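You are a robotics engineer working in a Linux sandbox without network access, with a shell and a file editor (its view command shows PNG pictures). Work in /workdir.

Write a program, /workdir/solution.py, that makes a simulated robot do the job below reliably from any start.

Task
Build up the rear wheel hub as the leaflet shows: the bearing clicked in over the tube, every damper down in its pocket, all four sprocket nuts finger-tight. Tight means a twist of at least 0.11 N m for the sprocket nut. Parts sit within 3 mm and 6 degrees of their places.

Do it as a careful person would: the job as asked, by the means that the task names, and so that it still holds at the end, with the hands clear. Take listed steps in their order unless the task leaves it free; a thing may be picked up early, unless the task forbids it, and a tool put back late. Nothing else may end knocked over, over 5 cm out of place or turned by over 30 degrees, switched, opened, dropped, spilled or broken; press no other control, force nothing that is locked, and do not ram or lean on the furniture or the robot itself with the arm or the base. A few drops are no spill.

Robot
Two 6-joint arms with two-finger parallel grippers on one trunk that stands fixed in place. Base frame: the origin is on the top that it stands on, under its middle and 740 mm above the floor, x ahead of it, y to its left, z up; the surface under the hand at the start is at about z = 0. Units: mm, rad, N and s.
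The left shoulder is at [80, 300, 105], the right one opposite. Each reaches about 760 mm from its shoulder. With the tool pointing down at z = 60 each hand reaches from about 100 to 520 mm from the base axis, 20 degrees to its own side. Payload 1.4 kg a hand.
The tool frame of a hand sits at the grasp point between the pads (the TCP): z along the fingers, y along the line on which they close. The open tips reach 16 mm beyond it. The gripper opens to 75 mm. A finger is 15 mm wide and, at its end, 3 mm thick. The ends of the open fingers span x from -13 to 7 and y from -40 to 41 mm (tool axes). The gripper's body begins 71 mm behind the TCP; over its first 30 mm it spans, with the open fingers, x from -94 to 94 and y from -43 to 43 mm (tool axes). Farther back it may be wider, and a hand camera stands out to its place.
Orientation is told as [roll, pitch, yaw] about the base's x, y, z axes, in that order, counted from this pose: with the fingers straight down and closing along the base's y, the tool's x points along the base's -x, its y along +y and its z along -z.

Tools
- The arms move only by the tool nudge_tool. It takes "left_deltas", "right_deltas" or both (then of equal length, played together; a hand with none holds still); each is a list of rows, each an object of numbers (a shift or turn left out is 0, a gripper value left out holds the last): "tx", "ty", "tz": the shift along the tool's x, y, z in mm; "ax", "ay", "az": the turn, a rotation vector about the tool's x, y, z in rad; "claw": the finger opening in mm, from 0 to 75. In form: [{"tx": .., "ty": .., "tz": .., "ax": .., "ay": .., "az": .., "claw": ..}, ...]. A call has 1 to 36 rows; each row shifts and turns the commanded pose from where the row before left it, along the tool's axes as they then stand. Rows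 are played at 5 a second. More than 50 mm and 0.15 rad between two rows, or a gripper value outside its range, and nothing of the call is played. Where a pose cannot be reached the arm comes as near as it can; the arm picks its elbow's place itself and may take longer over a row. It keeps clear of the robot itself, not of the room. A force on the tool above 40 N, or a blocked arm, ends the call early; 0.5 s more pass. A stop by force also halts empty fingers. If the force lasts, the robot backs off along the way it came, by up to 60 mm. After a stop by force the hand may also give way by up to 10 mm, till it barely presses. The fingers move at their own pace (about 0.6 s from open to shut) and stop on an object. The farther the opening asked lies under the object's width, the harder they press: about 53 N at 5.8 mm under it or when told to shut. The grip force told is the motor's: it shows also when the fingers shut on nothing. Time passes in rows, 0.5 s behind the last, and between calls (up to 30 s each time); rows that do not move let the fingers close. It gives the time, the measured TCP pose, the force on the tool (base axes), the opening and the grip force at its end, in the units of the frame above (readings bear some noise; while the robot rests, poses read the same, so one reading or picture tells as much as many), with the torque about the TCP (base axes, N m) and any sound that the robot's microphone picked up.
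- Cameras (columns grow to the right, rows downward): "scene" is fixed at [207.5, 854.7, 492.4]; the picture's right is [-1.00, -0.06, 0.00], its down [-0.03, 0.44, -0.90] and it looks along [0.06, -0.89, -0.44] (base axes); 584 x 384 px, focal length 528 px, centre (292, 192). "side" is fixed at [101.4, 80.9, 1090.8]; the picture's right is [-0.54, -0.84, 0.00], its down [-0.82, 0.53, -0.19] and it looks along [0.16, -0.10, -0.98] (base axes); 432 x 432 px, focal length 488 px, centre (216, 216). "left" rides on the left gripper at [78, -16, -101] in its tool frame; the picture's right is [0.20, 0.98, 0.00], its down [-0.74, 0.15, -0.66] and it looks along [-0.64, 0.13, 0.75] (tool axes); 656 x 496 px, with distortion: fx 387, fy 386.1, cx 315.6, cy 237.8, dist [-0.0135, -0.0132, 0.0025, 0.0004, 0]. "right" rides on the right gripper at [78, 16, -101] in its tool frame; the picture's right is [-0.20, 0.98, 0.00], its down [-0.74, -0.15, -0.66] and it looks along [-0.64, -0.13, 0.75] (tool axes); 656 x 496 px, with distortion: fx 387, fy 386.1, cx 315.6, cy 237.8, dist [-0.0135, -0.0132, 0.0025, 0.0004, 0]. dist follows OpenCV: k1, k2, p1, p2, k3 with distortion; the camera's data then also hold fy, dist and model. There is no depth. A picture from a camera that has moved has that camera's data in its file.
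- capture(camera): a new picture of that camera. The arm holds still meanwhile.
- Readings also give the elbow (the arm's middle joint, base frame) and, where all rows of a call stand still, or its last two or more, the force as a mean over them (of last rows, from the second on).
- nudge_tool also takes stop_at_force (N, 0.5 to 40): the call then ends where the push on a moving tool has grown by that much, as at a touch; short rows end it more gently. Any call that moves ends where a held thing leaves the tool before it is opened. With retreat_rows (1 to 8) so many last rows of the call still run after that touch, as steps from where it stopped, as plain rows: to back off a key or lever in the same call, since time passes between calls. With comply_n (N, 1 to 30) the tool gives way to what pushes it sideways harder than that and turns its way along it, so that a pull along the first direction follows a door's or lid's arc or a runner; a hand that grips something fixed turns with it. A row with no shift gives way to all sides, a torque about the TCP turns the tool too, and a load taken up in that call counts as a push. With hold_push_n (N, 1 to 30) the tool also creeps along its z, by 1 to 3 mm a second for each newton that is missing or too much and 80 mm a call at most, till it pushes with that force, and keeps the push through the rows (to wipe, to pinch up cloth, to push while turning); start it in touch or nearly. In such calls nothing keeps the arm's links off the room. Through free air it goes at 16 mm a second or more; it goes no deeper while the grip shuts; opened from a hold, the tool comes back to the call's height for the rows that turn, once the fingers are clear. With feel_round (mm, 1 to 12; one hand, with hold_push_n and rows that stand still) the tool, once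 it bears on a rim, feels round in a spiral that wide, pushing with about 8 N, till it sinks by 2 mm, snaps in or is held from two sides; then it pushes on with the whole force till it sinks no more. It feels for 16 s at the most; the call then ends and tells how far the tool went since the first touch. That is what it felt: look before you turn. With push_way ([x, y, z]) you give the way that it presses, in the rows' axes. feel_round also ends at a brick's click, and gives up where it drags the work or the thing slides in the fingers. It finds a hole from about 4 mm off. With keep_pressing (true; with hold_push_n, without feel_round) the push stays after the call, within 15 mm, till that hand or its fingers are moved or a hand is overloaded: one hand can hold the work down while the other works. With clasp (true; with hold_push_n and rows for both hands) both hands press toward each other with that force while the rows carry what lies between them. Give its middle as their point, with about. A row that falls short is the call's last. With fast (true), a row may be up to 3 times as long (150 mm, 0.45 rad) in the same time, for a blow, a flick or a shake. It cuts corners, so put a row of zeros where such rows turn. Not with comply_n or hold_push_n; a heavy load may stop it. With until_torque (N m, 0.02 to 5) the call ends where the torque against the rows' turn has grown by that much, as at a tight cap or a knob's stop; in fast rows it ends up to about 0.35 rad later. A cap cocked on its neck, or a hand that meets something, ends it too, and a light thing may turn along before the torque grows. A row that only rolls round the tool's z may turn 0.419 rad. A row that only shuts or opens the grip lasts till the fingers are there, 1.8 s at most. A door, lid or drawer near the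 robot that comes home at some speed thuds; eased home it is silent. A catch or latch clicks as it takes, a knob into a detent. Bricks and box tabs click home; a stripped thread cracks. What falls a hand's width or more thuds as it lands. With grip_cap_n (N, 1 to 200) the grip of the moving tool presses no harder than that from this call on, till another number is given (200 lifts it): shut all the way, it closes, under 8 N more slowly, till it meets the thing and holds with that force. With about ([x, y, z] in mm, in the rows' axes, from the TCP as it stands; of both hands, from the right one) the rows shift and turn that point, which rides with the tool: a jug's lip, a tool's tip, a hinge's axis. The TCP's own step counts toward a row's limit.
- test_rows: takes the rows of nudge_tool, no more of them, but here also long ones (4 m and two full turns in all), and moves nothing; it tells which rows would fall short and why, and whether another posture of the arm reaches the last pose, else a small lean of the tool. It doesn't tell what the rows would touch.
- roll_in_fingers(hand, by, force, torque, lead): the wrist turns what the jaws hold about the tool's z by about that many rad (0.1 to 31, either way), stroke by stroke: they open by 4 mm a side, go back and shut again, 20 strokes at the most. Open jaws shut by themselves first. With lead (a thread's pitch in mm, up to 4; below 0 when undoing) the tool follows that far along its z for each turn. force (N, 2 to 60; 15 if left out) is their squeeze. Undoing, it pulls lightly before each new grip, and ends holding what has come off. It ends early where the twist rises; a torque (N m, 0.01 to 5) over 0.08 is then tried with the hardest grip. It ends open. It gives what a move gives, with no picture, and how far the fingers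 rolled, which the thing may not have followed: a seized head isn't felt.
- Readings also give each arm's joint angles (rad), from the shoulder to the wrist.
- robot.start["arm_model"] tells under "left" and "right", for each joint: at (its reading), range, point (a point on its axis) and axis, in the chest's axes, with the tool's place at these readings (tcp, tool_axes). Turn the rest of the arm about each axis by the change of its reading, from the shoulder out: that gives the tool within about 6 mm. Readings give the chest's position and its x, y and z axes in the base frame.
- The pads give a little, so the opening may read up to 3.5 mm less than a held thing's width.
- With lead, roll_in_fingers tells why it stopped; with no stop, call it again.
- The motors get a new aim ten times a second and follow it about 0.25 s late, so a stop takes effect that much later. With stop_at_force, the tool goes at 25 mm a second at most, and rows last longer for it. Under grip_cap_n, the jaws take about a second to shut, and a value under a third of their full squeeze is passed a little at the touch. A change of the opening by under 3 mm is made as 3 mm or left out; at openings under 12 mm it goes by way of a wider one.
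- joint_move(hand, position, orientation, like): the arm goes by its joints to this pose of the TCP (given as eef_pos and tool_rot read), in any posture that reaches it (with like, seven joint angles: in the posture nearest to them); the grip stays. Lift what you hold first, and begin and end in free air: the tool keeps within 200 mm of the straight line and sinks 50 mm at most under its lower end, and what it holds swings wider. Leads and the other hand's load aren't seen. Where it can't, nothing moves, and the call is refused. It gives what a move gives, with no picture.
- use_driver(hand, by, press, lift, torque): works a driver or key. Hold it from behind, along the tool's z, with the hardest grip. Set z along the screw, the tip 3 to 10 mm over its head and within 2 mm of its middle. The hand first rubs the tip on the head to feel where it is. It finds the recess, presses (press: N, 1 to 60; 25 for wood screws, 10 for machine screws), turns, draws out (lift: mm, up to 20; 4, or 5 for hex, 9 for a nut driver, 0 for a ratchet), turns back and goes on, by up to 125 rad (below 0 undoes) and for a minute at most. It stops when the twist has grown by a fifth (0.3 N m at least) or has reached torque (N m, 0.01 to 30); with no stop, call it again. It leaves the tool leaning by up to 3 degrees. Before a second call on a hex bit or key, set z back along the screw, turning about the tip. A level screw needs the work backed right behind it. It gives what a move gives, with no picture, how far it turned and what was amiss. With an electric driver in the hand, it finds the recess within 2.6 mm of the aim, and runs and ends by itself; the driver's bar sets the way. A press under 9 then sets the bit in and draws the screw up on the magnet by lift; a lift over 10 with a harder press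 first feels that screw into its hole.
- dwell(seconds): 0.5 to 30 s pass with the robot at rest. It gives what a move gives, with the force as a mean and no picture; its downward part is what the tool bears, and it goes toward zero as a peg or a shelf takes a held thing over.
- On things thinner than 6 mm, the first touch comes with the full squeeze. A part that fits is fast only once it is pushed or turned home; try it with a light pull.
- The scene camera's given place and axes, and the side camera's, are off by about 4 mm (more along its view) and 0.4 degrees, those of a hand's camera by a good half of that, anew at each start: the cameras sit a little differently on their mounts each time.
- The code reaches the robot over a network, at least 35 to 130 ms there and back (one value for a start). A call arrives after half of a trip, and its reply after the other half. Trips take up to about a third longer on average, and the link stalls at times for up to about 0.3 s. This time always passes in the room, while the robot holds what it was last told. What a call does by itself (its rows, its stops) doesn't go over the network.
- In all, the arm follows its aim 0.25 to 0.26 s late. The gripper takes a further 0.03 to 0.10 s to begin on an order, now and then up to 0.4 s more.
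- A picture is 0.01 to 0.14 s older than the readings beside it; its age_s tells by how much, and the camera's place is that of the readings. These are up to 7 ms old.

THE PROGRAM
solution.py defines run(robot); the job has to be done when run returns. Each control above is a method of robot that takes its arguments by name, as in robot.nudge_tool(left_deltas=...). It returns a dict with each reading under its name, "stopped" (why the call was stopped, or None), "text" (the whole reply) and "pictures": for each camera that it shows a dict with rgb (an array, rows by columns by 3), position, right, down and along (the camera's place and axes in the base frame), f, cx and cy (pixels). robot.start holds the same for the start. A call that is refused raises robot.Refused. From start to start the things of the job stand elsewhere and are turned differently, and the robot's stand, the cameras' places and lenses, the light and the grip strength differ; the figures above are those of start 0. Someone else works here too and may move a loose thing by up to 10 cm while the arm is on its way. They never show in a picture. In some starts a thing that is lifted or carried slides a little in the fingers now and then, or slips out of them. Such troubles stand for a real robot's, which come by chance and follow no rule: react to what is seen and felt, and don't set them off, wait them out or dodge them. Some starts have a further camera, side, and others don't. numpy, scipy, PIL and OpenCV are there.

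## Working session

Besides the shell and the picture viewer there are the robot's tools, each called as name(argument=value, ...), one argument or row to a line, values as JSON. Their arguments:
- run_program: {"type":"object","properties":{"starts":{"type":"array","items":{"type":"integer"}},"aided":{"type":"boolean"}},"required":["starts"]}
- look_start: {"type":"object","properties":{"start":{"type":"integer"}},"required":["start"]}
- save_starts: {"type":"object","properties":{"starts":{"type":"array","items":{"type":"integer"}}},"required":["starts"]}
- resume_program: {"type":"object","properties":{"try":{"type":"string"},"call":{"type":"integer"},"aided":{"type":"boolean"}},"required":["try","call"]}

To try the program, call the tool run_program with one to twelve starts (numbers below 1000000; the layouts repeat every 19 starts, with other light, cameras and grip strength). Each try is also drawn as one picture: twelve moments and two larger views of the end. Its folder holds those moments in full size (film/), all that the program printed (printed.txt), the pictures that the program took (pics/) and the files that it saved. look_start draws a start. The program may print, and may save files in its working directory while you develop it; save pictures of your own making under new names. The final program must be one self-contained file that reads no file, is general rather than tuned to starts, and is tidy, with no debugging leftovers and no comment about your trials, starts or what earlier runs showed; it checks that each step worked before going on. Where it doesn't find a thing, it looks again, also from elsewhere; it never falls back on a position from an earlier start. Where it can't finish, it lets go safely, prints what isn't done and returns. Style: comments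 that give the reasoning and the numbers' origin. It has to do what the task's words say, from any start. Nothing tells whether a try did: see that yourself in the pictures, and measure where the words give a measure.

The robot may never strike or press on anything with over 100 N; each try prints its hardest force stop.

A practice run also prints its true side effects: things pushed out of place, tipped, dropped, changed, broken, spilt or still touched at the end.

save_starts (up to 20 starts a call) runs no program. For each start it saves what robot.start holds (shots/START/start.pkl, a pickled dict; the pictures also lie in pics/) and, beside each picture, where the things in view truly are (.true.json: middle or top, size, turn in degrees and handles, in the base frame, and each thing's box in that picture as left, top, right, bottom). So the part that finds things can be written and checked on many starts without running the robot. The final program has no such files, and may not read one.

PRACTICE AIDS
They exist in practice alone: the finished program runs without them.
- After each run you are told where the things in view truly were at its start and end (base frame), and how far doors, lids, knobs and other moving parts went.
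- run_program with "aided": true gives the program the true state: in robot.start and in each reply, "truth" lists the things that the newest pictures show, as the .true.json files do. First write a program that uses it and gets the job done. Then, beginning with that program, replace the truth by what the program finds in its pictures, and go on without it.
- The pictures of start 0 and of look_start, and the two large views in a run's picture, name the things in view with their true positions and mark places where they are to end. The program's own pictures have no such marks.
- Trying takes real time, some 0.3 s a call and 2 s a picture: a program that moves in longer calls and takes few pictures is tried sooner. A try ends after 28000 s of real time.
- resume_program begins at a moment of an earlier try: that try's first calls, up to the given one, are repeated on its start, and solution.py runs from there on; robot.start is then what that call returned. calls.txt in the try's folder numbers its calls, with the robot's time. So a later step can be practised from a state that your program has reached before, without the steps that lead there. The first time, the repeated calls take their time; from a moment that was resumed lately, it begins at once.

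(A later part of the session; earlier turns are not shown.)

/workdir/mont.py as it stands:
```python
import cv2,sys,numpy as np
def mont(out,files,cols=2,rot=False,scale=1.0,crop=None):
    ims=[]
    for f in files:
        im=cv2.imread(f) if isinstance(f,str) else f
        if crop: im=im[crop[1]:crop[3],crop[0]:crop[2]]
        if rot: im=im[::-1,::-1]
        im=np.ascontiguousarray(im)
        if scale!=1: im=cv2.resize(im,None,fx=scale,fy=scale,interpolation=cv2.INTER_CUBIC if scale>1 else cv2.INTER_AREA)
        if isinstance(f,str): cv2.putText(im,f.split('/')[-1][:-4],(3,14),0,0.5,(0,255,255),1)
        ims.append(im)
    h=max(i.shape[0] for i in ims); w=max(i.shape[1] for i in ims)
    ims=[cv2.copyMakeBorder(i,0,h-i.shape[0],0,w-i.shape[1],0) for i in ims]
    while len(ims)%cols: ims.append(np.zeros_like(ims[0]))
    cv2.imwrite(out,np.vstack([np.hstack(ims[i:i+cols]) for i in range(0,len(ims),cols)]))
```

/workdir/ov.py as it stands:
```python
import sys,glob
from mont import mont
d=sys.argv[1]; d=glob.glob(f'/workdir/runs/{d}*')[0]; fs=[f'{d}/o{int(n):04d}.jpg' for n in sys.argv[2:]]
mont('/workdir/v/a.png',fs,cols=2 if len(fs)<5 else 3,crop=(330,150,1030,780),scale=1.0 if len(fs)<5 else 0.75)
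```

```bash
cd /workdir; grep -v '    at \[' runs/035_start40/log.txt | cut -c1-170 | grep -v '   base \|   held \|wide' | sed -n '9,150p'
```

```text
[32 301s] PLAN tube [157.  68.  22.] 0 left lean -8 cost 1.69 True [ 0.  0. 78.]
[35 326s]   see tube 87 0.7 True True [ 0.37  0.55  0.    0.93 -0.4  -0.2 ] z 0.27
[40 331s]   took tube 17.5 [ 0.01  0.05  0.05  0.03 -0.09 -0.55]
[42 336s]   onward True 1.21 [ 0.  0. 78.] 0
[47 346s]   trim [ 1.33 -1.02 -0.77]
[49 351s]    stands [ 0.32  0.74  0.05  0.1  -0.19 -3.65] lag 1.55 [5.3, -2.9, 7.4]
[51 357s]    stands [-0.33  0.33  0.07 -0.24  0.09 -3.69] lag 9.66 [0.4, 0.7, 25.9]
[53 369s]    stands [-0.16  0.51 -1.24 -0.92 -1.22 -3.72] lag 9.9 [-0.5, 1.8, 25.7]
[55 378s]    stands [ 0.26  1.86 -0.35 -1.69 -0.91 -3.98] lag 1.22 [2.8, -2.2, 7.4]
[57 383s]    stands [-0.59  1.32 -0.32 -1.89 -0.85 -3.81] lag 10.61 [0.5, 0.3, 26.3]
[59 395s]    stands [-0.92  0.74 -1.47 -1.69 -2.07 -3.79] lag 10.82 [0.2, 1.4, 26.1]
[61 404s]    stands [-0.15  2.08 -0.36 -0.41  0.93 -4.07] lag 1.23 [3.6, -2.5, 9.2]
[63 411s]    stands [-1.13  1.18 -0.34 -0.35  0.92 -3.96] lag 11.11 [-0.8, 0.5, 27.1]
[65 422s]    stands [-1.11  0.93 -1.16 -0.08  0.57 -3.99] lag 10.45 [-2.5, 2.1, 24.7]
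[67 431s]    stands [-0.41  1.72 -0.36  1.07  0.58 -4.26] lag 0.91 [2.8, -3.7, 8.4]
[69 437s]    stands [-0.97  1.06 -0.33  1.05  0.6  -4.16] lag 10.99 [-0.4, 1.1, 27.0]
[71 449s]    stands [-1.28  1.55 -1.09  1.   -0.06 -4.32] lag 10.45 [-0.2, 2.6, 24.9]
[73 457s]    stands [-0.44  2.77 -0.18  0.46  1.02 -4.38] lag 1.15 [2.5, -2.1, 6.2]
[75 462s]    stands [-1.24  1.7  -0.18  0.56  0.98 -4.28] lag 10.61 [-0.8, 0.6, 26.6]
[77 472s]    stands [-1.18  1.33 -1.28  1.21  0.06 -4.29] lag 9.53 [0.1, 0.7, 26.6]
[79 480s]    stands [-0.6   2.48 -0.27 -0.14  1.45 -4.47] lag 0.93 [2.1, -2.4, 7.0]
[81 486s]    stands [-1.4   1.83 -0.27 -0.38  1.6  -4.44] lag 10.18 [-0.6, 1.6, 25.6]
[83 497s]    stands [-0.98  1.56 -1.12  0.47  1.23 -4.4 ] lag 10.98 [-0.4, 1.0, 26.1]
[85 505s]    stands [-0.28  2.96 -0.2   0.04  1.17 -4.73] lag 0.73 [2.3, -2.9, 6.1]
[87 512s]    stands [-1.08  1.86 -0.2   0.12  1.2  -4.55] lag 9.87 [0.4, 1.0, 25.9]
[89 523s]    stands [-0.83  1.26 -1.5   0.73  0.77 -4.47] lag 10.23 [-0.3, 1.6, 25.9]
[91 532s]    stands [-0.12  2.62 -0.45 -0.15  0.92 -4.74] lag 0.5 [-0.5, 0.9, 4.9]
[93 539s]    stands [-0.82  1.54 -0.44  0.05  0.93 -4.61] lag 10.91 [-0.5, 1.3, 25.2]
[95 549s]    stands [-1.1   1.44 -1.48  0.63 -0.11 -4.61] lag 9.54 [-1.2, 1.5, 26.0]
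[95 549s] TROUBLE the tube doesn't go in
[97 556s]   onward True 1.08 [ 0.  0. 78.] 0
[102 563s]   trim [-0.48 -1.27 -2.25]
[104 568s]    stands [-0.25 -0.49 -0.05 -0.54 -0.31 -4.06] lag 0.65 [1.7, -2.8, 8.7]
[106 574s]    stands [ 0.64 -0.16  0.19  0.42 -0.36 -4.58] lag 8.82 [-2.2, 0.7, 24.7]
[108 588s]    stands [-1.55 -1.94 -0.99  4.42 -4.18 -4.52] lag 8.92 [-1.0, 1.9, 24.8]
[110 600s]    stands [ 0.95  2.15 -0.02 -3.1   2.31 -4.86] lag 0.52 [3.4, -2.4, 9.4]
[112 607s] TROUBLE the hub isn't where it was
[119 631s]   seek ['hub'] right [ 271. -111.  224.] [('hub', array([313.,  65.,  49.]), 0)]
[119 631s]   onward True 0.99 [ 0.  0. 78.] 0
[126 645s]   trim [ 0.08 -1.81 -0.52]
[128 650s]    stands [-0.05 -0.24 -0.13 -0.21 -0.26 -3.58] lag 1.35 [1.1, -1.6, 7.6]
[130 656s]    stands [ 0.06 -1.2  -0.28  7.95 -3.37 -4.64] lag 10.01 [-1.4, 3.0, 23.3]
[132 667s]    by ray [ 4.1  -1.69 -4.81]
[132 667s]    stands [ 6.87 13.66 -0.01 -3.15  1.41  0.  ] lag 7.05 [0.7, 1.8, 16.7]
[132 667s] TROUBLE the tube has tipped in the fingers
[134 675s]   onward False inf [150.  60.  22.] 0
[140 686s] PLAN tube [150.  60.  22.] 0 left lean 0 cost 1.83 True [ 0.  0. 78.]
[143 689s]   see tube -33 0.29 False True [ 0.    0.3   0.   -8.84  4.53  0.16] z 0.16
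[143 689s] TROUBLE the tube isn't where it was
[147 697s]   seek ['tube'] left [130.  67. 242.] [('tube', array([140.,  70.,  21.]), 0)]
[147 698s] PLAN tube [140.  70.  21.] 0 left lean 8 cost 2.19 True [ 0.  0. 78.]
[150 702s]   see tube 69 0.65 True True [-0.02  0.14 -0.    0.43 -0.2   0.34] z -1.14
[155 707s]   took tube 17.3 [-0.1   0.08  0.03  0.27 -0.39 -0.36]
[157 711s]   onward True 1.44 [ 0.  0. 78.] 0
[162 722s]   trim [-1.04 -2.95 -0.19]
[164 726s]    stands [ 1.3  -0.14  0.    1.02  1.4  -5.22] lag -0.12 [1.2, -0.2, -0.1]
[166 730s]    stands [ 0.22 -0.55  0.26  0.29  1.46 -6.43] lag 9.41 [2.2, 6.4, 23.3]
[168 742s]    stands [-1.54  0.52 -0.21 -2.21 -6.26 -6.92] lag 9.97 [2.3, 4.0, 20.4]
[170 749s]    stands [ 1.2   0.09 -0.21  0.25  4.52 -6.24] lag -1.04 [1.3, -0.9, 0.4]
[172 755s]    stands [  1.55  -0.58  -0.1   -0.05   1.93 -17.4 ] lag 1.48 [-1.4, 0.3, 1.7]
[176 762s]   seated tube 0.59 57 0.77 high 5.17 tilt 0.38 [-0.15 -0.21]
[182 771s]   press 8 [1.4, -4.1, 8.6] False
[183 773s]   felt -5.6 left 0
[186 779s]   cocked? 0.47 56 0.71 -> 0.56 89 0.83
[186 779s]   seated tube 0.56 89 0.83 high 9.93 tilt 5.2 [1.44 1.58]
[186 779s] checkpoint left12
[186 779s] PLAN bearing [ 126. -120.    7.] 0 left lean 0 cost 2.81 True [ 0.  0. 72.]
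[189 785s]   see bearing 200 0.73 True True [ 0.06 -0.09 -0.   -0.49  0.94  0.22] z 0.89
[193 789s]   took bearing 35.7 [ 0.19  0.09  0.35 -0.09 -0.2  -0.84]
[195 793s]   onward True 2.02 [ 0.  0. 72.] 0
[200 802s]   trim [ 0.   -3.27  1.  ]
[202 806s]    stands [ 0.2  -0.65  0.08  0.89 -0.04 -6.22] lag -0.76 [1.5, -0.1, 0.6]
[204 810s]    stands [-0.09 -2.23 -0.    1.38 -0.1  -8.14] lag -0.15 [0.1, 0.2, 2.3]
[208 815s]   seated bearing 0.78 224 0.82 high 1.96 tilt 0.49 [-0.38 -0.16]
[214 826s]   press 12 [-4.2, 0.0, 14.1] False
[215 829s]     > nudge_tool heard: snap
[215 829s]   press 15 [-2.9, -3.7, 19.2] True
[216 830s]   felt -5.85 left 0
[219 836s]   seated bearing 0.72 220 0.8 high 1.07 tilt 1.06 [0.09 0.32]
[219 836s] checkpoint left11
[219 839s] PLAN damper [ 308. -291.   23.] 0 right lean -8 cost 2.51 True [ -0. -38.  80.]
[224 848s]   see damper 171 0.67 True True [ 0.22  0.22 -0.39  2.13  2.01  0.64] z 13.42
[231 856s]   took damper 28.9 [-0.04  0.19 -0.19 -0.59  0.03 -0.6 ]
[233 861s]   onward True 1.97 [ -0. -38.  80.] 0
[238 870s]   trim [0.07 0.29 0.92]
[240 874s]    stands [-2.36  4.46 -1.8  -3.9  -1.01 -4.51] lag -0.53 [2.9, 4.4, 1.7]
[240 874s] TROUBLE the damper has tipped in the fingers
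[242 880s]   onward True 1.61 [ -0. -38.  80.] 0
[247 887s]   trim [0.92 1.16 0.98]
[249 892s]    stands [-0.41 -0.08  0.24 -0.11 -0.67 -5.93] lag -0.75 [2.5, 3.8, 1.4]
[251 895s]    stands [-0.69 -0.09  0.28 -0.02 -1.06 -8.91] lag -0.93 [2.2, 3.4, 0.7]
[255 906s]   cocked? 0.42 57 0.52 -> 0.42 111 0.62
[255 906s]   seated damper 0.42 111 0.62 high 10.0 tilt 10.9 [-3.34  1.07]
[255 906s] TROUBLE the damper is stuck short of its place
[256 911s] PLAN damper [ 447. -224.   22.] 0 right lean -8 cost 2.74 True [-38.   0.  80.]
[259 916s]   see damper 239 0.85 True True [-0.36  0.21  0.67 -1.62  5.18  0.53] z 12.76
[265 922s]   took damper 28.9 [-0.22  0.07  0.03 -0.24 -0.26 -0.76]
[267 926s]   onward True 1.98 [-38.   0.  80.] 0
[272 935s]   trim [-1.77 -0.78  0.27]
[274 940s]    stands [-0.38  0.15 -0.19 -1.05  0.2  -8.12] lag -1.46 [2.8, 2.5, 0.5]
[276 944s]    stands [-0.3   0.28 -0.1  -1.15  0.16 -8.02] lag 0.39 [2.9, 4.4, 5.3]
[280 957s]   cocked? 0.49 107 0.69 -> 0.49 101 0.64
[280 957s]   seated damper 0.49 107 0.69 high 0.51 tilt 2.36 [-0.56 -0.46]
[280 957s] checkpoint left10
[280 959s] PLAN damper [431. -11.  22.] 0 right lean -16 cost 3.62 True [ 0. 38. 80.]
[283 966s]   see damper 236 0.87 True True [-0.21  0.2   0.29 -2.98  4.05 -0.15] z 12.47
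[291 975s]   took damper 28.9 [ 0.27  0.18  0.01  0.16  0.49 -0.28]
[293 979s]   onward True 2.72 [ 0. 38. 80.] 0
[298 990s]   trim [ 0.92 -1.12  0.64]
[300 997s]    stands [ 0.15 -0.21 -0.21  1.69 -1.2  -6.6 ] lag -0.65 [1.9, 5.5, 1.9]
[302 1004s]    stands [ 0.41 -0.23 -0.13  2.08  0.05 -9.02] lag -0.18 [1.5, 3.7, 1.6]
[306 1018s]   seated damper 0.62 123 0.74 high 0.59 tilt 1.71 [-0.54  0.83]
[306 1018s] checkpoint left9
[306 1019s] PLAN damper [ 448. -113.   23.] 0 right lean -8 cost 3.77 True [ -0. -38.  80.]
[309 1025s]   see damper 185 0.76 True True [-0.13 -0.15  0.44  1.    0.54 -0.34] z 12.72
[313 1032s]   took damper 29.1 [ 0.16 -0.04 -0.05  0.77  0.51 -1.31]
[315 1037s]   onward True 2.65 [ -0. -38.  80.] 0
[320 1048s]   trim [ 3.28  1.15 -0.7 ]
[322 1053s]    stands [ 0.37 -0.39  0.17  1.17  0.69 -3.17] lag 1.91 [1.3, 2.4, 9.9]
[324 1057s]    stands [ 0.9  -0.91  0.58  1.6   0.47 -3.72] lag 3.49 [1.4, 1.8, 11.4]
[326 1070s]    stands [ 0.91 -1.29  0.2   2.    0.78 -3.94] lag 3.53 [1.5, 2.0, 12.6]
[328 1079s]    stands [ 0.74 -0.92  0.01  1.53 -0.41 -3.84] lag 1.54 [3.1, 3.4, 8.2]
[330 1083s]    stands [ 1.   -1.46  0.16  1.91 -0.5  -4.4 ] lag 3.25 [2.5, 2.4, 11.2]
[332 1096s]    stands [ 0.95 -1.47  0.01  2.3  -0.36 -4.56] lag 3.12 [-1.7, -2.9, 5.6]
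[334 1104s]    stands [ 0.71 -1.55  0.27  1.11 -0.79 -4.41] lag 0.59 [0.7, 0.6, 6.6]
[336 1109s]    stands [ 0.75 -1.82  0.48  1.29 -0.84 -4.89] lag 2.17 [1.8, 3.5, 10.7]
[338 1122s]    stands [ 0.89 -2.06 -0.24  1.29 -0.63 -4.8 ] lag 2.12 [-3.0, -4.2, 4.5]
[340 1130s]    stands [ 0.24 -1.75  0.29  0.94 -0.99 -4.55] lag 0.12 [2.3, 3.4, 6.8]
[342 1135s]    stands [ 0.53 -2.    0.4   1.12 -1.03 -5.1 ] lag 2.01 [3.1, 2.4, 10.1]
[346 1144s]   seated damper 0.66 99 0.63 high 18.76 tilt 1.31 [-0.93 -0.33]
[346 1144s] TROUBLE the damper can't be pressed
[348 1146s]   seated damper 0.67 114 0.68 high 18.56 tilt 1.1 [-0.72 -0.45]
[348 1146s] TROUBLE the damper can't be pressed
[349 1148s]   seated damper 0.67 116 0.69 high 18.89 tilt 1.04 [-0.88 -0.33]
[349 1148s] TROUBLE the damper can't be pressed
[350 1151s]   seated damper 0.66 117 0.69 high 18.62 tilt 1.25 [-0.73 -0.43]
[350 1151s] TROUBLE the damper can't be pressed
[351 1153s]   seated damper 0.7 119 0.69 high 18.8 tilt 1.11 [-0.87 -0.36]
[351 1153s] TROUBLE the damper can't be pressed
[352 1155s]   seated damper 0.67 116 0.69 high 18.95 tilt 1.15 [-0.98 -0.25]
[352 1155s] TROUBLE the damper can't be pressed
[353 1159s]   seated damper 0.68 119 0.69 high 18.58 tilt 1.16 [-0.74 -0.48]
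```

```bash
cd /workdir; head -8 runs/035_start40/log.txt | cut -c1-150; sed -n '/PLAN tube/,$p' runs/035_start40/log.txt | head -20 | cut -c1-170; python3 ov.py 035_start40 42 49 183 216
```

```text
[17 28s] fingers 0.79
[32 57s] fingers 0.47
[32 143s] first sightings [('hub', 'r', 0.84), ('hub', 'r', 0.86), ('sprocket', 'l', 0.96), ('carrier', 'l', 0.81), ('sprocket', 'l', 0.94), ('carrier
[32 154s] sightings 29 misfit 0.8 1.5
[32 159s] sightings 29 misfit 1.2 1.9
[32 162s] sightings 29 misfit 1.5 2.6
[32 203s]    at [ 229.14 -241.27   15.  ] 3 5 collar 0 51 0.8 True
[32 209s]    at [ 311.62 -293.45   15.  ] 3 5 damper 0 109 0.79 True
[32 301s] PLAN tube [157.  68.  22.] 0 left lean -8 cost 1.69 True [ 0.  0. 78.]
[35 326s]   see tube 87 0.7 True True [ 0.37  0.55  0.    0.93 -0.4  -0.2 ] z 0.27
[40 331s]   took tube 17.5 [ 0.01  0.05  0.05  0.03 -0.09 -0.55]
[42 335s]   held tube 0.69 77 0.67 [-1.95 -0.36  0.28 -0.98 -0.79  0.37] 17.5
[42 336s]   onward True 1.21 [ 0.  0. 78.] 0
[45 342s]   held tube 0.67 99 0.75 [ 0.19  0.56 -0.05  0.06 -0.1   0.23] 17.5
[45 343s]   base hub 0.86 182 [-0.08  0.04 -0.03 -0.59 -0.3   0.47]
[47 346s]   held tube 0.7 83 0.69 [ 0.34  0.02 -0.05 -0.03 -0.13  0.19] 17.5
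[47 346s]   base hub 0.81 178 [-0.04 -0.02 -0.18 -0.77 -0.38  0.44]
[47 346s]   trim [ 1.33 -1.02 -0.77]
[49 350s]   held tube 0.64 60 0.67 [-0.04  0.68 -0.01  0.33 -0.02  0.1 ] 17.5
[49 351s]   base hub 0.79 169 [-0.05 -0.03 -0.02 -0.3   0.07 -0.02]
[49 351s]    stands [ 0.32  0.74  0.05  0.1  -0.19 -3.65] lag 1.55 [5.3, -2.9, 7.4]
[51 357s]   held tube 0.64 64 0.71 [-0.1   0.75 -0.    0.51  0.15  0.03] 17.5
[51 357s]   base hub 0.74 154 [ 0.5   0.72 -0.06 -2.76  2.02 -6.44]
[51 357s]    stands [-0.33  0.33  0.07 -0.24  0.09 -3.69] lag 9.66 [0.4, 0.7, 25.9]
[53 369s]   held tube 0.61 59 0.69 [-0.2   0.35  0.02  0.08  0.04 -0.  ] 17.5
[53 369s]   base hub 0.78 163 [ 0.58  0.74  0.14 -2.24  2.61 -6.16]
[53 369s]    stands [-0.16  0.51 -1.24 -0.92 -1.22 -3.72] lag 9.9 [-0.5, 1.8, 25.7]
[55 378s]   held tube 0.63 66 0.7 [ 0.48 -0.01 -0.09 -0.01 -0.25  0.06] 17.5
```

View /workdir/v/a.png

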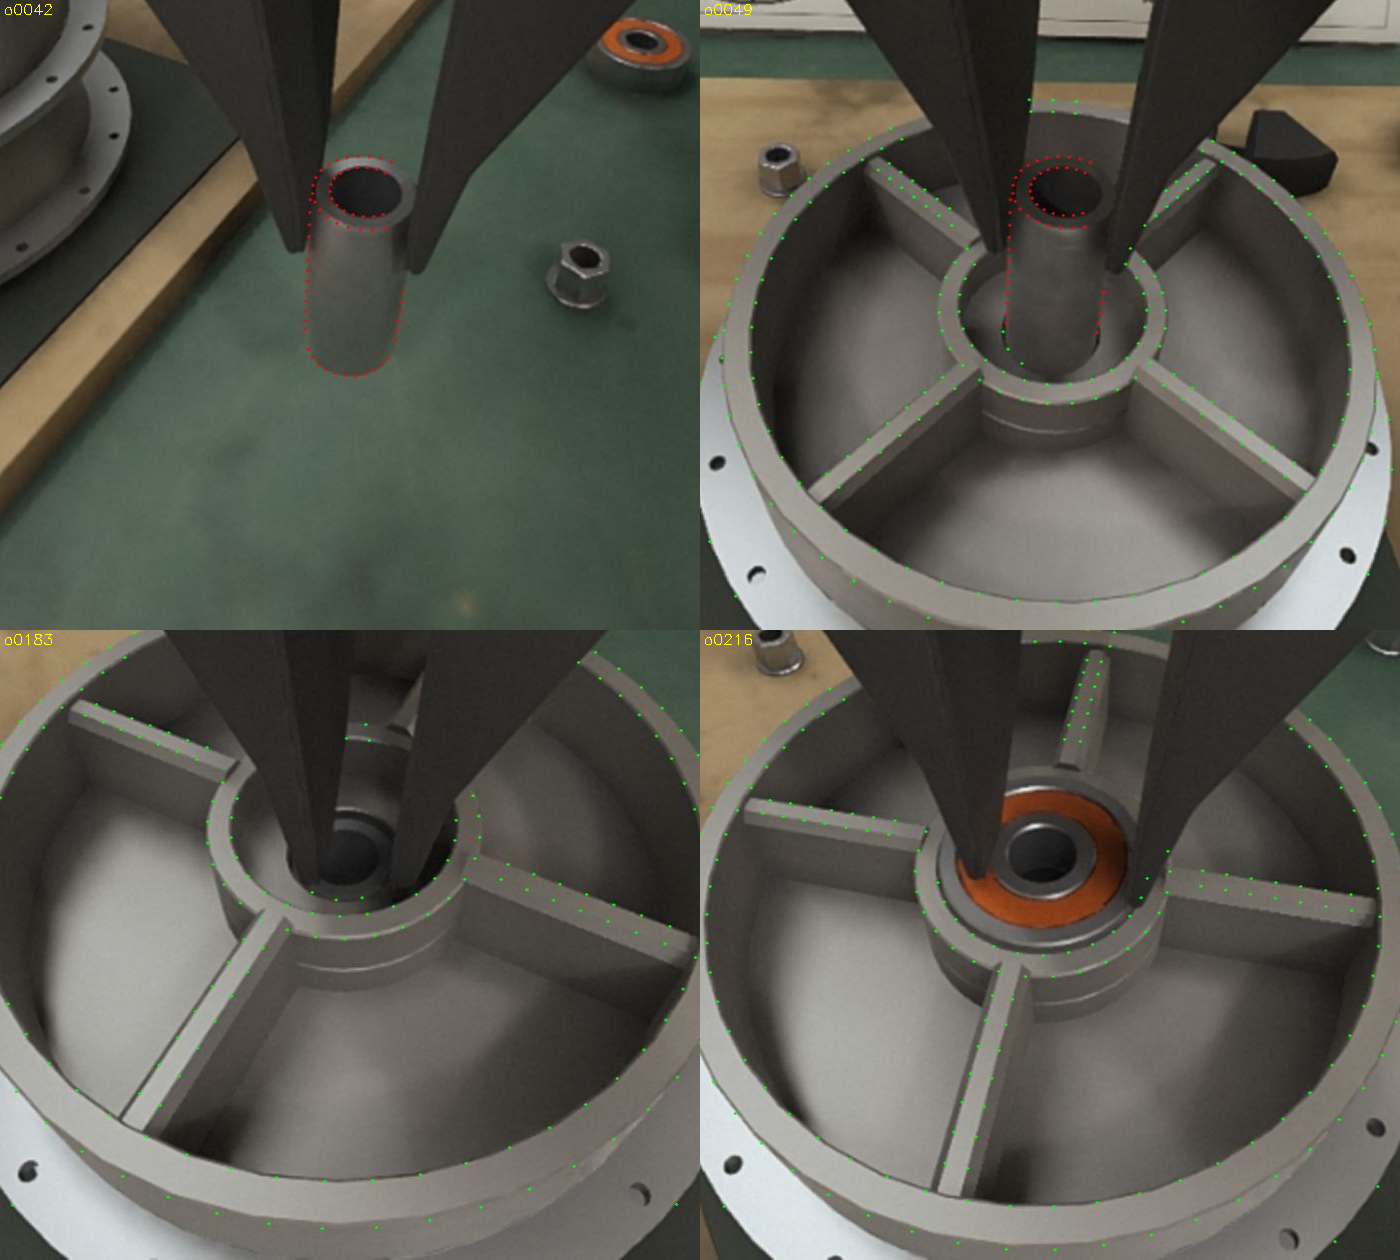

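```bash
cd /workdir; f=runs/035_start47/log.txt; grep fingers $f | head -2; grep -v '    at \[' $f | cut -c1-150 | grep -v '   base \|   held \|wide\|onward True\|trim' | sed -n '9,140p'
```

```text
[17 29s] fingers 0.77
[32 57s] fingers 0.83
[32 370s] PLAN tube [ 344. -218.   32.] 0 right lean -8 cost 2.08 True [ 0.  0. 78.]
[35 389s]   see tube 104 0.75 True True [ 0.08  0.26 -0.    1.66  2.23 -0.48] z 9.74
[39 395s]   took tube 17.5 [-0.    0.29 -0.04 -0.5  -0.03 -0.58]
[48 414s]    stands [-0.49  0.91 -0.05 -0.05 -0.21 -3.49] lag 2.36 [4.2, 5.3, 3.1]
[50 422s]    stands [ 0.53  0.1  -0.05 -0.29 -0.26 -3.18] lag 13.57 [0.0, 0.2, 22.8]
[52 436s]    stands [-1.13  2.24 -1.   -2.89 -0.17 -3.95] lag 13.06 [-2.3, -1.0, 21.7]
[54 445s]    stands [-2.87  3.12 -0.02 -1.76 -0.13 -3.93] lag 1.71 [2.8, 5.0, 3.8]
[56 452s]    stands [-2.    2.49 -0.01 -1.98 -0.25 -3.83] lag 12.85 [0.2, -0.1, 23.4]
[58 463s]    stands [-2.01  2.97 -0.85 -3.6  -0.35 -3.74] lag 13.3 [-2.6, -2.5, 18.5]
[60 471s]    stands [-3.13  3.24  0.09  0.88  0.91 -4.15] lag 1.39 [1.1, 2.3, 0.1]
[62 476s]    stands [ -3.18   3.36   0.14   1.17   0.22 -18.89] lag 0.94 [2.9, 2.0, -0.4]
[66 483s]   cocked? 0.53 55 0.73 -> 0.53 63 0.74
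[66 483s]   seated tube 0.53 55 0.73 high 2.16 tilt 0.75 [-0.04 -0.15]
[72 496s]   press 8 [1.9, -0.5, 16.8] False
[73 498s]   felt 0.9 right 0
[76 504s]   seated tube 0.73 67 0.76 high 1.66 tilt 0.75 [-0.29 -0.02]
[76 504s] checkpoint left12
[76 504s] PLAN bearing [223. -99.  19.] 0 left lean -8 cost 2.89 True [ 0.  0. 72.]
[81 513s]   see bearing 263 0.88 True True [-0.21 -0.08  0.    1.22  0.32  0.38] z 13.4
[87 521s]   took bearing 35.8 [ 0.1  -0.03  0.23  0.66 -0.24 -0.87]
[91 527s]     > nudge_tool heard: thud / stopped in row 6 (left hand): the held thing left the tool; the commanded pose is now the measured one
[91 527s] TROUBLE stopped in row 6 (left hand): the held thing left the tool; the commanded pose is now the measured one
[96 539s]   seek ['bearing'] left [ 181. -105.  266.] [('bearing', array([237., -84.,  19.]), 0)]
[96 539s] PLAN bearing [237. -84.  19.] 0 left lean 0 cost 2.93 True [ 0.  0. 72.]
[99 547s]   see bearing 206 0.76 True True [ 0.31  0.1   0.   -1.22 -0.41  0.19] z 13.09
[103 554s]   took bearing 36.0 [ 0.19  0.14 -0.05 -0.19  0.05  0.11]
[112 572s]    stands [ 0.14  0.04  0.13  0.49  0.03 -4.26] lag 1.04 [2.9, -4.7, 7.1]
[114 577s]    stands [-0.08  0.34  0.13  0.52 -0.21 -4.35] lag 3.11 [2.8, -4.7, 11.8]
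[118 586s]   seated bearing 0.81 245 0.89 high 1.39 tilt 0.52 [ 0.19 -0.08]
[124 601s]     > nudge_tool heard: snap
[124 601s]   press 12 [1.2, 3.6, 22.3] True
[125 602s]   felt 0.71 left 0
[128 609s]   seated bearing 0.82 224 0.83 high 0.11 tilt 0.35 [0.13 0.04]
[128 609s] checkpoint left11
[128 612s] PLAN damper [ 362. -346.   23.] 0 right lean -8 cost 2.28 True [-38.   0.  80.]
[133 620s]   see damper 191 0.7 True True [-0.26  0.26 -0.13  1.47  3.18 -0.36] z 12.58
[137 626s]   took damper 29.0 [-0.3  -0.25 -0.05  0.11  0.01  1.17]
[146 645s]    stands [-4.19  0.53 -0.82 -1.35 -1.82 -3.9 ] lag -0.29 [1.4, 2.3, 1.9]
[148 649s]    stands [-1.87  0.27 -0.7  -0.78 -1.2  -7.36] lag -0.84 [3.3, 3.0, 0.6]
[152 657s]   seated damper 0.6 171 0.75 high 2.69 tilt 1.41 [-0.64 -0.65]
[158 667s]   press 8 [3.4, 2.0, 16.9] False
[159 668s]   felt 0.35 right -4
[162 674s]   seated damper 0.59 145 0.74 high 2.98 tilt 2.36 [-0.94  0.14]
[162 674s] checkpoint left10
[162 675s] PLAN damper [ 414. -247.   23.] 0 right lean -8 cost 2.3 True [ -0. -38.  80.]
[165 679s]   see damper 253 0.79 True True [ 0.46  0.52 -0.29  0.29  2.2  -0.53] z 12.54
[169 684s]   took damper 29.0 [-0.06  0.03 -0.2   0.02  0.21 -1.91]
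[178 700s]    stands [-0.95  0.33 -0.23  0.24 -1.21 -7.88] lag -1.94 [4.0, 3.8, 0.6]
[180 704s]    stands [-1.21  0.18 -0.16  0.32 -1.31 -8.39] lag -0.32 [2.6, 3.2, 4.1]
[184 714s]   cocked? 0.42 107 0.62 -> 0.36 117 0.61
[184 714s]   seated damper 0.42 107 0.62 high 1.69 tilt 2.22 [-0.56 -0.58]
[184 715s] checkpoint left9
[184 715s] PLAN damper [462. -90.  21.] 0 right lean -8 cost 3.01 True [38.  0. 80.]
[187 720s]   see damper 231 0.85 True True [-0.12  0.12 -0.4  -1.42  3.7   0.33] z 11.75
[194 726s]   took damper 28.8 [ 0.09 -0.08 -0.1   0.07  0.2  -0.24]
[203 742s]    stands [ 0.21  0.18  0.56  1.74  0.66 -4.86] lag 0.71 [0.6, -1.7, -0.5]
[205 745s]    stands [ 0.72  0.16  1.52  1.36  0.98 -8.85] lag -0.39 [4.9, 4.6, 1.8]
[209 753s]   cocked? 0.44 105 0.67 -> 0.48 138 0.7
[209 753s]   seated damper 0.44 105 0.67 high 1.17 tilt 2.46 [ 0.79 -0.95]
[209 753s] checkpoint left8
[209 753s] PLAN damper [ 413. -181.   24.] 0 right lean -8 cost 3.06 True [ 0. 38. 80.]
[212 758s]   see damper 214 0.81 True True [-0.34  0.24 -0.2   0.05  2.37 -0.62] z 12.86
[216 765s]   took damper 29.2 [-0.3  -0.01 -0.27  0.35 -0.35 -0.22]
[225 782s]    stands [ 0.43  0.02 -0.03  1.01  1.01 -4.62] lag 0.4 [1.0, 2.3, 1.7]
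[227 784s]    stands [ 0.25 -0.04 -0.15  0.88  0.55 -8.85] lag -0.91 [2.9, 3.4, 0.9]
[231 791s]   seated damper 0.6 136 0.76 high 0.9 tilt 1.0 [-0.72  0.15]
[231 791s] checkpoint left7
[231 791s] PLAN carrier [276. 173.  33.] 0 left lean -8 cost 1.75 True [ 0.  0. 89.]
[236 797s]   see carrier 0.8 131.74 [ 0.01 -0.06  0.08  1.56  0.85  0.33]
[245 811s]   took carrier 49.5 [-0.14  0.06  0.08  0.39  0.51 -0.41]
[254 829s]    stands [-0.43  0.15  0.88 -0.8   0.04 -4.32] lag 1.1 [-0.4, -0.8, 0.2]
[256 837s]    stands [ -0.3    0.25   1.89  -0.3   -0.25 -13.31] lag 1.22 [-1.0, -0.6, -0.8]
[260 844s]   seated carrier 0.84 420 0.8 high 0.32 tilt 0.28 [-0.2  -0.39]
[260 844s] checkpoint left6
[260 845s] PLAN sprocket [388. 287.  29.] 0 left lean -8 cost 2.7 True [ 0.  0. 44.]
[263 849s]   see sprocket 0.93 143.93 [-0.02  0.01 -0.2   0.19 -1.82  0.07]
[269 858s]   took sprocket 48.8 [ 0.53 -0.    0.06  0.28  1.99 -0.31]
[278 878s]    stands [-0.19  0.19  0.04  2.05 -1.34 -0.01] lag 4.89 [0.1, 0.0, 13.3]
[280 889s]    stands [ 0.09  0.29 -0.39  1.65 -1.59 -0.05] lag 5.15 [0.7, -1.6, 12.1]
[282 895s]    stands [ 0.47  0.68  0.55  0.22 -0.39 -6.75] lag 0.4 [0.7, 0.5, -1.4]
[284 900s]    stands [  0.12   0.6    0.5    0.21  -0.24 -17.12] lag 1.28 [2.4, -3.4, 7.1]
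[288 909s]   seated sprocket 0.87 197 0.8 high -0.09 tilt 0.27 [-0.01 -0.04]
[288 909s] checkpoint left5
[288 910s] PLAN nut [478. 111.  19.] 0 left lean 0 cost 2.91 True [-32. -32.  48.]
[291 917s]   see nut 71 0.79 True True [-0.05  0.06 -1.16 -1.26  0.1  -0.5 ] z 11.8
[296 924s]   took nut 13.9 [ 0.01 -0.14 -0.13 -0.48  0.01  0.79]
[305 945s]    stands [ 0.6  -0.78  0.65  0.41 -0.04 -4.  ] lag 1.49 [2.7, -0.4, 8.3]
[307 956s]    by ray [-0.67 -2.68  4.39]
[307 956s]    stands [ 0.49 -0.79 -0.66 -0.15 -2.59  0.  ] lag 2.27 [1.9, 1.1, 11.8]
[309 968s]    by ray [-0.05 -0.18  0.3 ]
[309 968s]    stands [ 0.95 -1.32 -1.13  0.11 -2.36  0.  ] lag 6.83 [2.6, 2.5, 19.6]
[311 983s]    by ray [ 0.01  0.03 -0.05]
[311 983s]    stands [ 1.07 -1.45 -0.68 -0.1  -1.79  0.  ] lag 6.81 [0.7, 2.3, 20.7]
[313 996s]    by ray [ 0.51  2.01 -3.49]
[313 996s]    stands [-0.16 -1.08 -1.38 -0.9   1.36  0.  ] lag 7.6 [0.9, 5.2, 23.3]
[315 1006s]    by ray [ 0.    0.01 -0.03]
[315 1006s]    stands [ 0.52 -0.95 -0.68  0.49  2.07  0.  ] lag 6.69 [-0.3, 5.0, 19.1]
[317 1017s]    stands [ 0.73 -1.16  0.23  0.67  0.24 -4.6 ] lag 2.95 [2.8, 1.3, 14.3]
[319 1034s]    turned [-0.03  0.1  -5.38] lag 2.22
[322 1061s]    stands [ 0.32 -1.45  0.14  0.6   0.48 -4.97] lag 2.65 [2.4, 0.6, 13.2]
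[324 1080s]    turned [ 0.27 -0.58 -5.53] lag 1.8
[327 1108s]    stands [-0.08 -2.01  0.74  0.71  0.39 -5.2 ] lag 2.5 [3.0, 0.6, 13.8]
[329 1121s]    by ray [-0.17 -0.65  1.1 ]
[329 1121s]    stands [-1.21 -1.66  1.16 -1.6  -0.38  0.  ] lag 6.18 [1.7, 3.9, 19.8]
[331 1134s]    by ray [-0.05 -0.19  0.32]
[331 1134s]    stands [-0.4  -2.08  1.22 -2.25 -1.69  0.  ] lag 6.4 [0.8, 3.5, 20.1]
[333 1146s]    by ray [-0.64 -2.52  4.3 ]
[333 1146s]    stands [ 0.1  -1.83  0.63 -0.23 -2.66  0.  ] lag 3.03 [0.6, 2.9, 13.4]
[335 1160s]    by ray [-0.04 -0.15  0.26]
[335 1160s]    stands [ 0.81 -1.97  0.84 -0.02 -2.57  0.  ] lag 6.2 [0.6, 2.8, 21.9]
[337 1181s]    by ray [-0.   -0.01  0.01]
[337 1181s]    stands [ 0.81 -2.72  1.3   0.33 -1.98  0.  ] lag 6.66 [1.4, 3.5, 21.5]
[339 1197s]    by ray [ 0.01  0.05 -0.1 ]
[339 1197s]    stands [ 0.55 -3.16  1.29  0.27 -1.95  0.  ] lag 6.77 [0.7, 2.7, 19.9]
[341 1213s]    by ray [ 0.64  2.27 -3.94]
[341 1213s]    stands [ 1.63 -3.15  0.3   1.59  3.73  0.  ] lag 7.68 [0.4, 4.3, 22.4]
[341 1213s] TROUBLE the nut has tipped in the fingers
[343 1227s]   onward False inf [150. 120.   6.] 0
[349 1246s] PLAN nut [150. 120.   6.] 0 left lean -4 cost 2.89 True [-32. -32.  48.]
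[352 1250s]   see nut 76 0.81 True True [ 0.   -0.07 27.89  1.6   1.38  0.22] z 0.22
[355 1254s]   see nut 80 0.85 True True [-0.16 -0.07  2.98  0.26  0.99 -0.04] z 0.17
[361 1261s]   took nut 12.1 [ 0.14  0.07  0.21 -0.46 -0.99  0.66]
[370 1287s]    by ray [-0.3  -1.12  1.74]
[370 1287s]    stands [-0.27 -0.29 -0.29  0.63 -1.46  0.  ] lag 3.39 [2.3, -0.4, 11.6]
[372 1299s]    by ray [ 0.01  0.05 -0.09]
[372 1299s]    stands [-1.16  0.29 -0.83 -1.95 -1.28  0.  ] lag 4.55 [1.2, 0.1, 14.6]
[374 1312s]    by ray [ 0.    0.01 -0.01]
[374 1312s]    stands [-1.24 -0.03 -1.1  -1.11 -0.97  0.  ] lag 4.16 [1.3, 0.9, 15.7]
[376 1323s]    stands [-0.19 -0.37 -1.25  0.23 -0.1  -4.57] lag 0.79 [3.5, -1.8, 9.2]
[378 1335s]    by ray [-0.75 -2.83  4.49]
[378 1335s]    stands [ 0.59 -1.12 -1.41 -0.44 -2.85  0.  ] lag 2.0 [2.4, -1.2, 11.5]
[379 1347s]     > nudge_tool stops so far: 1, the hardest at 40 N / stopped in row 10 (left hand): the force on the tool passed its limit at 40 N (the
```

```bash
cd /workdir; f=runs/035_start47/log.txt; sed -n '/^\[378 /,$p' $f | cut -c1-170 | head -24;  f=runs/035_start41/log.txt; grep fingers $f | head -2; grep -v '    at \[' $f | cut -c1-130 | grep -v '   base \|   held \|wide\|onward True\|trim\|by ray\|cocked\|  see \|took' | sed -n '9,400p' | awk '/left5/{p=1} p||/PLAN|TROUBLE|felt|seated/' | head -120
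```

```text
[378 1334s]   wide 0.48 44 0.67 -> 0.46 47 0.7
[378 1334s]   held nut 0.48 44 0.67 [ 0.14 -1.3   0.2  -0.19 -0.03 -0.02] 12.1
[378 1335s]   base wheel 0.78 133 [ 0.05 -0.16 -0.04 -0.91 -0.45 -0.13]
[378 1335s]    by ray [-0.75 -2.83  4.49]
[378 1335s]    stands [ 0.59 -1.12 -1.41 -0.44 -2.85  0.  ] lag 2.0 [2.4, -1.2, 11.5]
[379 1347s]     > nudge_tool stops so far: 1, the hardest at 40 N / stopped in row 10 (left hand): the force on the tool passed its limit at 40 N (the readings are from a
[379 1347s] TROUBLE stopped in row 10 (left hand): the force on the tool passed its limit at 40 N (the readings are from after the stop); the commanded pose is now the me
[380 1352s]     > nudge_tool stops so far: 1, the hardest at 40 N
[381 1357s]     > nudge_tool stops so far: 1, the hardest at 40 N
[381 1360s] TROUBLE there is no place to put the nut down
[382 1365s]     > nudge_tool stops so far: 1, the hardest at 40 N
[383 1367s]     > nudge_tool stops so far: 1, the hardest at 40 N
[383 1369s] TROUBLE there is no place to put the nut down
[384 1373s]     > nudge_tool stops so far: 1, the hardest at 40 N
[385 1374s]     > nudge_tool stops so far: 1, the hardest at 40 N
[385 1377s] TROUBLE there is no place to put the nut down
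[386 1382s]     > nudge_tool stops so far: 1, the hardest at 40 N
[386 1384s] TROUBLE there is no place to put the nut down
[387 1388s]     > nudge_tool stops so far: 1, the hardest at 40 N
[387 1390s] TROUBLE there is no place to put the nut down
[388 1393s]     > nudge_tool stops so far: 1, the hardest at 40 N
[388 1395s] TROUBLE there is no place to put the nut down
[389 1400s]     > nudge_tool stops so far: 1, the hardest at 40 N
[389 1403s] TROUBLE there is no place to put the nut down
[17 28s] fingers 0.81
[32 54s] fingers 0.81
[32 378s] PLAN tube [ 262. -181.   35.] 0 right lean -16 cost 2.54 True [ 0.  0. 78.]
[63 469s]   seated tube 0.59 52 0.75 high 1.98 tilt 0.68 [-0.07 -0.04]
[72 485s]   felt 0.66 left 0
[75 492s]   seated tube 0.57 60 0.7 high 1.46 tilt 0.36 [-0.13  0.11]
[75 492s] PLAN bearing [ 198. -142.    9.] 3 left lean 0 cost 2.76 True [ 0.  0. 72.]
[99 535s]   seated bearing 0.89 267 0.9 high 2.14 tilt 0.27 [-0.05  0.48]
[106 548s]   felt 0.36 left 0
[109 553s]   seated bearing 0.78 238 0.81 high 0.88 tilt 1.1 [0.08 0.3 ]
[109 556s] PLAN damper [452. 125.  23.] 0 left lean -8 cost 2.21 True [-38.   0.  80.]
[134 605s]   seated damper 0.58 126 0.67 high 2.43 tilt 1.38 [-1.06  0.84]
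[141 617s]   felt 0.29 left 0
[144 623s]   seated damper 0.62 130 0.69 high 3.6 tilt 2.43 [-1.26  0.2 ]
[144 624s] PLAN damper [ 314. -288.   22.] 0 right lean 0 cost 2.5 True [ -0. -38.  80.]
[173 686s]   seated damper 0.58 135 0.7 high 2.7 tilt 1.51 [ 0.29 -1.08]
[182 701s]   felt 0.12 left 0
[185 706s]   seated damper 0.78 160 0.74 high 2.06 tilt 0.99 [-0.56 -0.5 ]
[185 707s] PLAN damper [ 414. -239.   23.] 0 right lean -16 cost 3.37 True [38.  0. 80.]
[212 758s]   seated damper 0.5 89 0.65 high 1.39 tilt 2.67 [ 0.47 -0.74]
[212 758s] PLAN damper [ 396. -154.   24.] 0 right lean -16 cost 3.52 True [ 0. 38. 80.]
[238 806s]   seated damper 0.66 119 0.75 high 0.27 tilt 0.84 [-0.79  0.53]
[238 806s] PLAN carrier [279. 218.  33.] 0 left lean -4 cost 1.64 True [ 0.  0. 89.]
[264 849s]   seated carrier 0.83 447 0.81 high 0.6 tilt 0.28 [-0.34 -0.41]
[264 850s] PLAN sprocket [391. 331.  29.] 0 left lean -4 cost 2.6 True [ 0.  0. 44.]
[288 901s]   seated sprocket 0.86 244 0.81 high 0.01 tilt 0.26 [0.13 0.31]
[288 901s] checkpoint left5
[288 901s] PLAN nut [ 293. -119.   21.] 0 left lean -8 cost 4.12 True [-32. -32.  48.]
[306 932s]    stands [-1.37  0.44 -1.   -0.63 -3.92  0.  ] lag 2.31 [2.0, -2.3, 8.7]
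[308 943s]    stands [-2.84 -0.07 -1.57  0.89  1.03  0.  ] lag 8.47 [-0.3, 0.6, 21.7]
[310 952s]    stands [-2.13  0.56 -1.78  1.03  1.93  0.  ] lag 6.24 [1.0, -0.2, 16.1]
[312 961s]    stands [-1.63  0.96 -1.36 -0.76 -3.96  0.  ] lag 2.62 [2.4, -2.6, 7.4]
[314 971s]    stands [-3.57  0.68 -2.09  0.06  0.72  0.  ] lag 9.32 [-0.8, 0.4, 22.0]
[316 988s]    turned [-1.12  0.4  -5.18] lag 5.55
[318 995s]    pulled [-1.41  0.68 -4.39] lag -1.82
[321 1002s]   nut depth 5.48 guess 4.05 0.72 0.78 20.6 0.03
[323 1022s]   stroke 114 123 True 14.0 0.07
[324 1024s]   nut depth 5.93 guess 6.3 0.76 0.82 14.0 0.07
[326 1048s]   stroke 237 0 True 14.0 0.04
[327 1050s]   nut depth 6.74 guess 6.75 0.65 0.83 14.0 0.04
[329 1069s]   stroke 237 0 True 12.3 0.05
[330 1071s]   nut depth 7.63 guess 7.56 0.78 0.83 12.3 0.05
[332 1091s]   stroke 237 0 True 12.5 0.02
[333 1092s]   nut depth 8.46 guess 8.45 0.72 0.82 12.5 0.02
[335 1111s]   stroke 237 0 True 12.5 0.01
[336 1112s]   nut depth 9.28 guess 9.28 0.75 0.84 12.5 0.01
[338 1133s]   stroke 237 0 True 12.5 0.06
[339 1135s]   nut depth 10.22 guess 10.1 0.77 0.83 12.5 0.06
[341 1156s]   stroke 237 0 True 12.5 0.05
[342 1158s]   nut depth 11.0 guess 11.04 0.76 0.8 12.5 0.05
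[344 1212s]   stroke 237 0 False 12.2 0.06
[345 1214s]   nut depth 11.77 guess 11.82 0.77 0.8 12.2 0.06
[347 1267s]     > nudge_tool stopped in row 27 (left hand): the torque grew by the amount asked; the commanded pose is now the mea
[350 1274s]   tighten 0.16 free 0.05 along 0.54 12.3
[352 1279s]   tighten 0.21 free 0.05 along 0.6 12.5
[354 1286s]   tighten 0.2 free 0.05 along 0.84 12.5
[356 1292s]   tighten 0.23 free 0.05 along 1.03 12.6
[358 1297s]   tighten 0.25 free 0.05 along 0.93 12.9
[360 1303s]   tighten 0.23 free 0.05 along 0.93 13.2
[362 1310s]   tighten 0.23 free 0.05 along 1.2 13.4
[363 1312s]   nut depth 12.4 guess 11.77 0.72 0.81 13.4 0.23
[365 1324s]     > nudge_tool stopped in row 3 (left hand): the torque grew by the amount asked; the commanded pose is now the meas
[368 1332s]   tighten 0.21 free 0.05 along 0.23 12.5
[370 1339s]   tighten 0.21 free 0.05 along 0.53 12.6
[372 1345s]   tighten 0.21 free 0.05 along 0.5 12.9
[374 1351s]   tighten 0.23 free 0.05 along 0.45 13.3
[376 1356s]   tighten 0.19 free 0.05 along 0.38 13.4
[378 1361s]   tighten 0.29 free 0.05 along 0.53 13.6
[380 1368s]   tighten 0.13 free 0.05 along 0.57 13.9
[381 1370s]   nut depth 12.49 guess 12.4 0.78 0.87 13.9 0.13
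[383 1381s]     > nudge_tool stopped in row 3 (left hand): the torque grew by the amount asked; the commanded pose is now the meas
[386 1388s]   tighten 0.21 free 0.05 along 0.15 12.5
[388 1395s]   tighten 0.2 free 0.05 along 0.14 12.7
[390 1400s]   tighten 0.2 free 0.05 along 0.28 13.0
[392 1406s]   tighten 0.23 free 0.05 along 0.33 13.2
[394 1413s]   tighten 0.18 free 0.05 along 0.26 13.4
[396 1418s]   tighten 0.18 free 0.05 along 0.4 13.7
[398 1424s]   tighten 0.15 free 0.05 along 0.33 13.9
[399 1426s]   nut depth 12.38 guess 12.49 0.75 0.87 13.9 0.15
[401 1440s]     > nudge_tool stopped in row 3 (left hand): the torque grew by the amount asked; the commanded pose is now the meas
[404 1447s]   tighten 0.22 free 0.05 along 0.02 12.7
[406 1454s]   tighten 0.21 free 0.05 along 0.07 12.9
[408 1462s]   tighten 0.21 free 0.05 along 0.29 13.2
[410 1469s]   tighten 0.24 free 0.05 along 0.34 13.3
[412 1475s]   tighten 0.2 free 0.05 along 0.43 13.6
[414 1481s]   tighten 0.19 free 0.05 along 0.2 13.7
[416 1488s]   tighten 0.14 free 0.05 along 0.18 13.9
[417 1489s]   nut depth 12.43 guess 12.38 0.77 0.85 13.9 0.14
[419 1501s]     > nudge_tool stopped in row 3 (left hand): the torque grew by the amount asked; the commanded pose is now the meas
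[422 1509s]   tighten 0.26 free 0.05 along 0.1 12.5
[424 1515s]   tighten 0.19 free 0.05 along 0.21 12.7
[426 1521s]   tighten 0.16 free 0.05 along 0.29 13.2
[428 1527s]   tighten 0.22 free 0.05 along 0.2 13.4
[430 1533s]   tighten 0.21 free 0.05 along 0.29 13.6
[432 1540s]   tighten 0.2 free 0.05 along 0.25 13.7
[434 1546s]   tighten 0.2 free 0.05 along 0.43 13.9
[435 1548s]   nut depth 12.47 guess 12.43 0.75 0.87 13.9 0.2
[437 1560s]     > nudge_tool stopped in row 3 (left hand): the torque grew by the amount asked; the commanded pose is now the meas
[440 1567s]   tighten 0.26 free 0.05 along 0.07 12.5
[442 1574s]   tighten 0.22 free 0.05 along 0.02 12.7
[444 1580s]   tighten 0.2 free 0.05 along 0.09 13.0
[446 1587s]   tighten 0.23 free 0.05 along 0.09 13.3
[448 1594s]   tighten 0.21 free 0.05 along 0.35 13.4
[450 1600s]   tighten 0.15 free 0.05 along 0.35 13.7
[452 1606s]   tighten 0.15 free 0.05 along 0.21 13.9
[453 1608s]   nut depth 12.53 guess 12.47 0.73 0.85 13.9 0.15
[455 1620s]     > nudge_tool stopped in row 4 (left hand): the torque grew by the amount asked; the commanded pose is now the meas
[458 1627s]   tighten 0.2 free 0.05 along 0.1 12.6
[460 1633s]   tighten 0.28 free 0.05 along 0.15 12.7
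[462 1639s]   tighten 0.24 free 0.05 along 0.27 13.2
[464 1646s]   tighten 0.24 free 0.05 along 0.27 13.3
[466 1653s]   tighten 0.2 free 0.05 along 0.29 13.4
[468 1659s]   tighten 0.2 free 0.05 along 0.14 13.7
[470 1669s]   tighten 0.17 free 0.05 along 0.33 13.9
[471 1671s]   nut depth 12.61 guess 12.53 0.77 0.86 13.9 0.17
[473 1683s]     > nudge_tool stopped in row 4 (left hand): the torque grew by the amount asked; the commanded pose is now the meas
[476 1690s]   tighten 0.2 free 0.05 along 0.1 12.6
[478 1697s]   tighten 0.19 free 0.05 along 0.07 12.9
[480 1703s]   tighten 0.2 free 0.05 along 0.2 13.2
[482 1710s]   tighten 0.15 free 0.05 along 0.18 13.3
[484 1717s]   tighten 0.15 free 0.05 along 0.24 13.4
[486 1724s]   tighten 0.16 free 0.05 along 0.31 13.7
```

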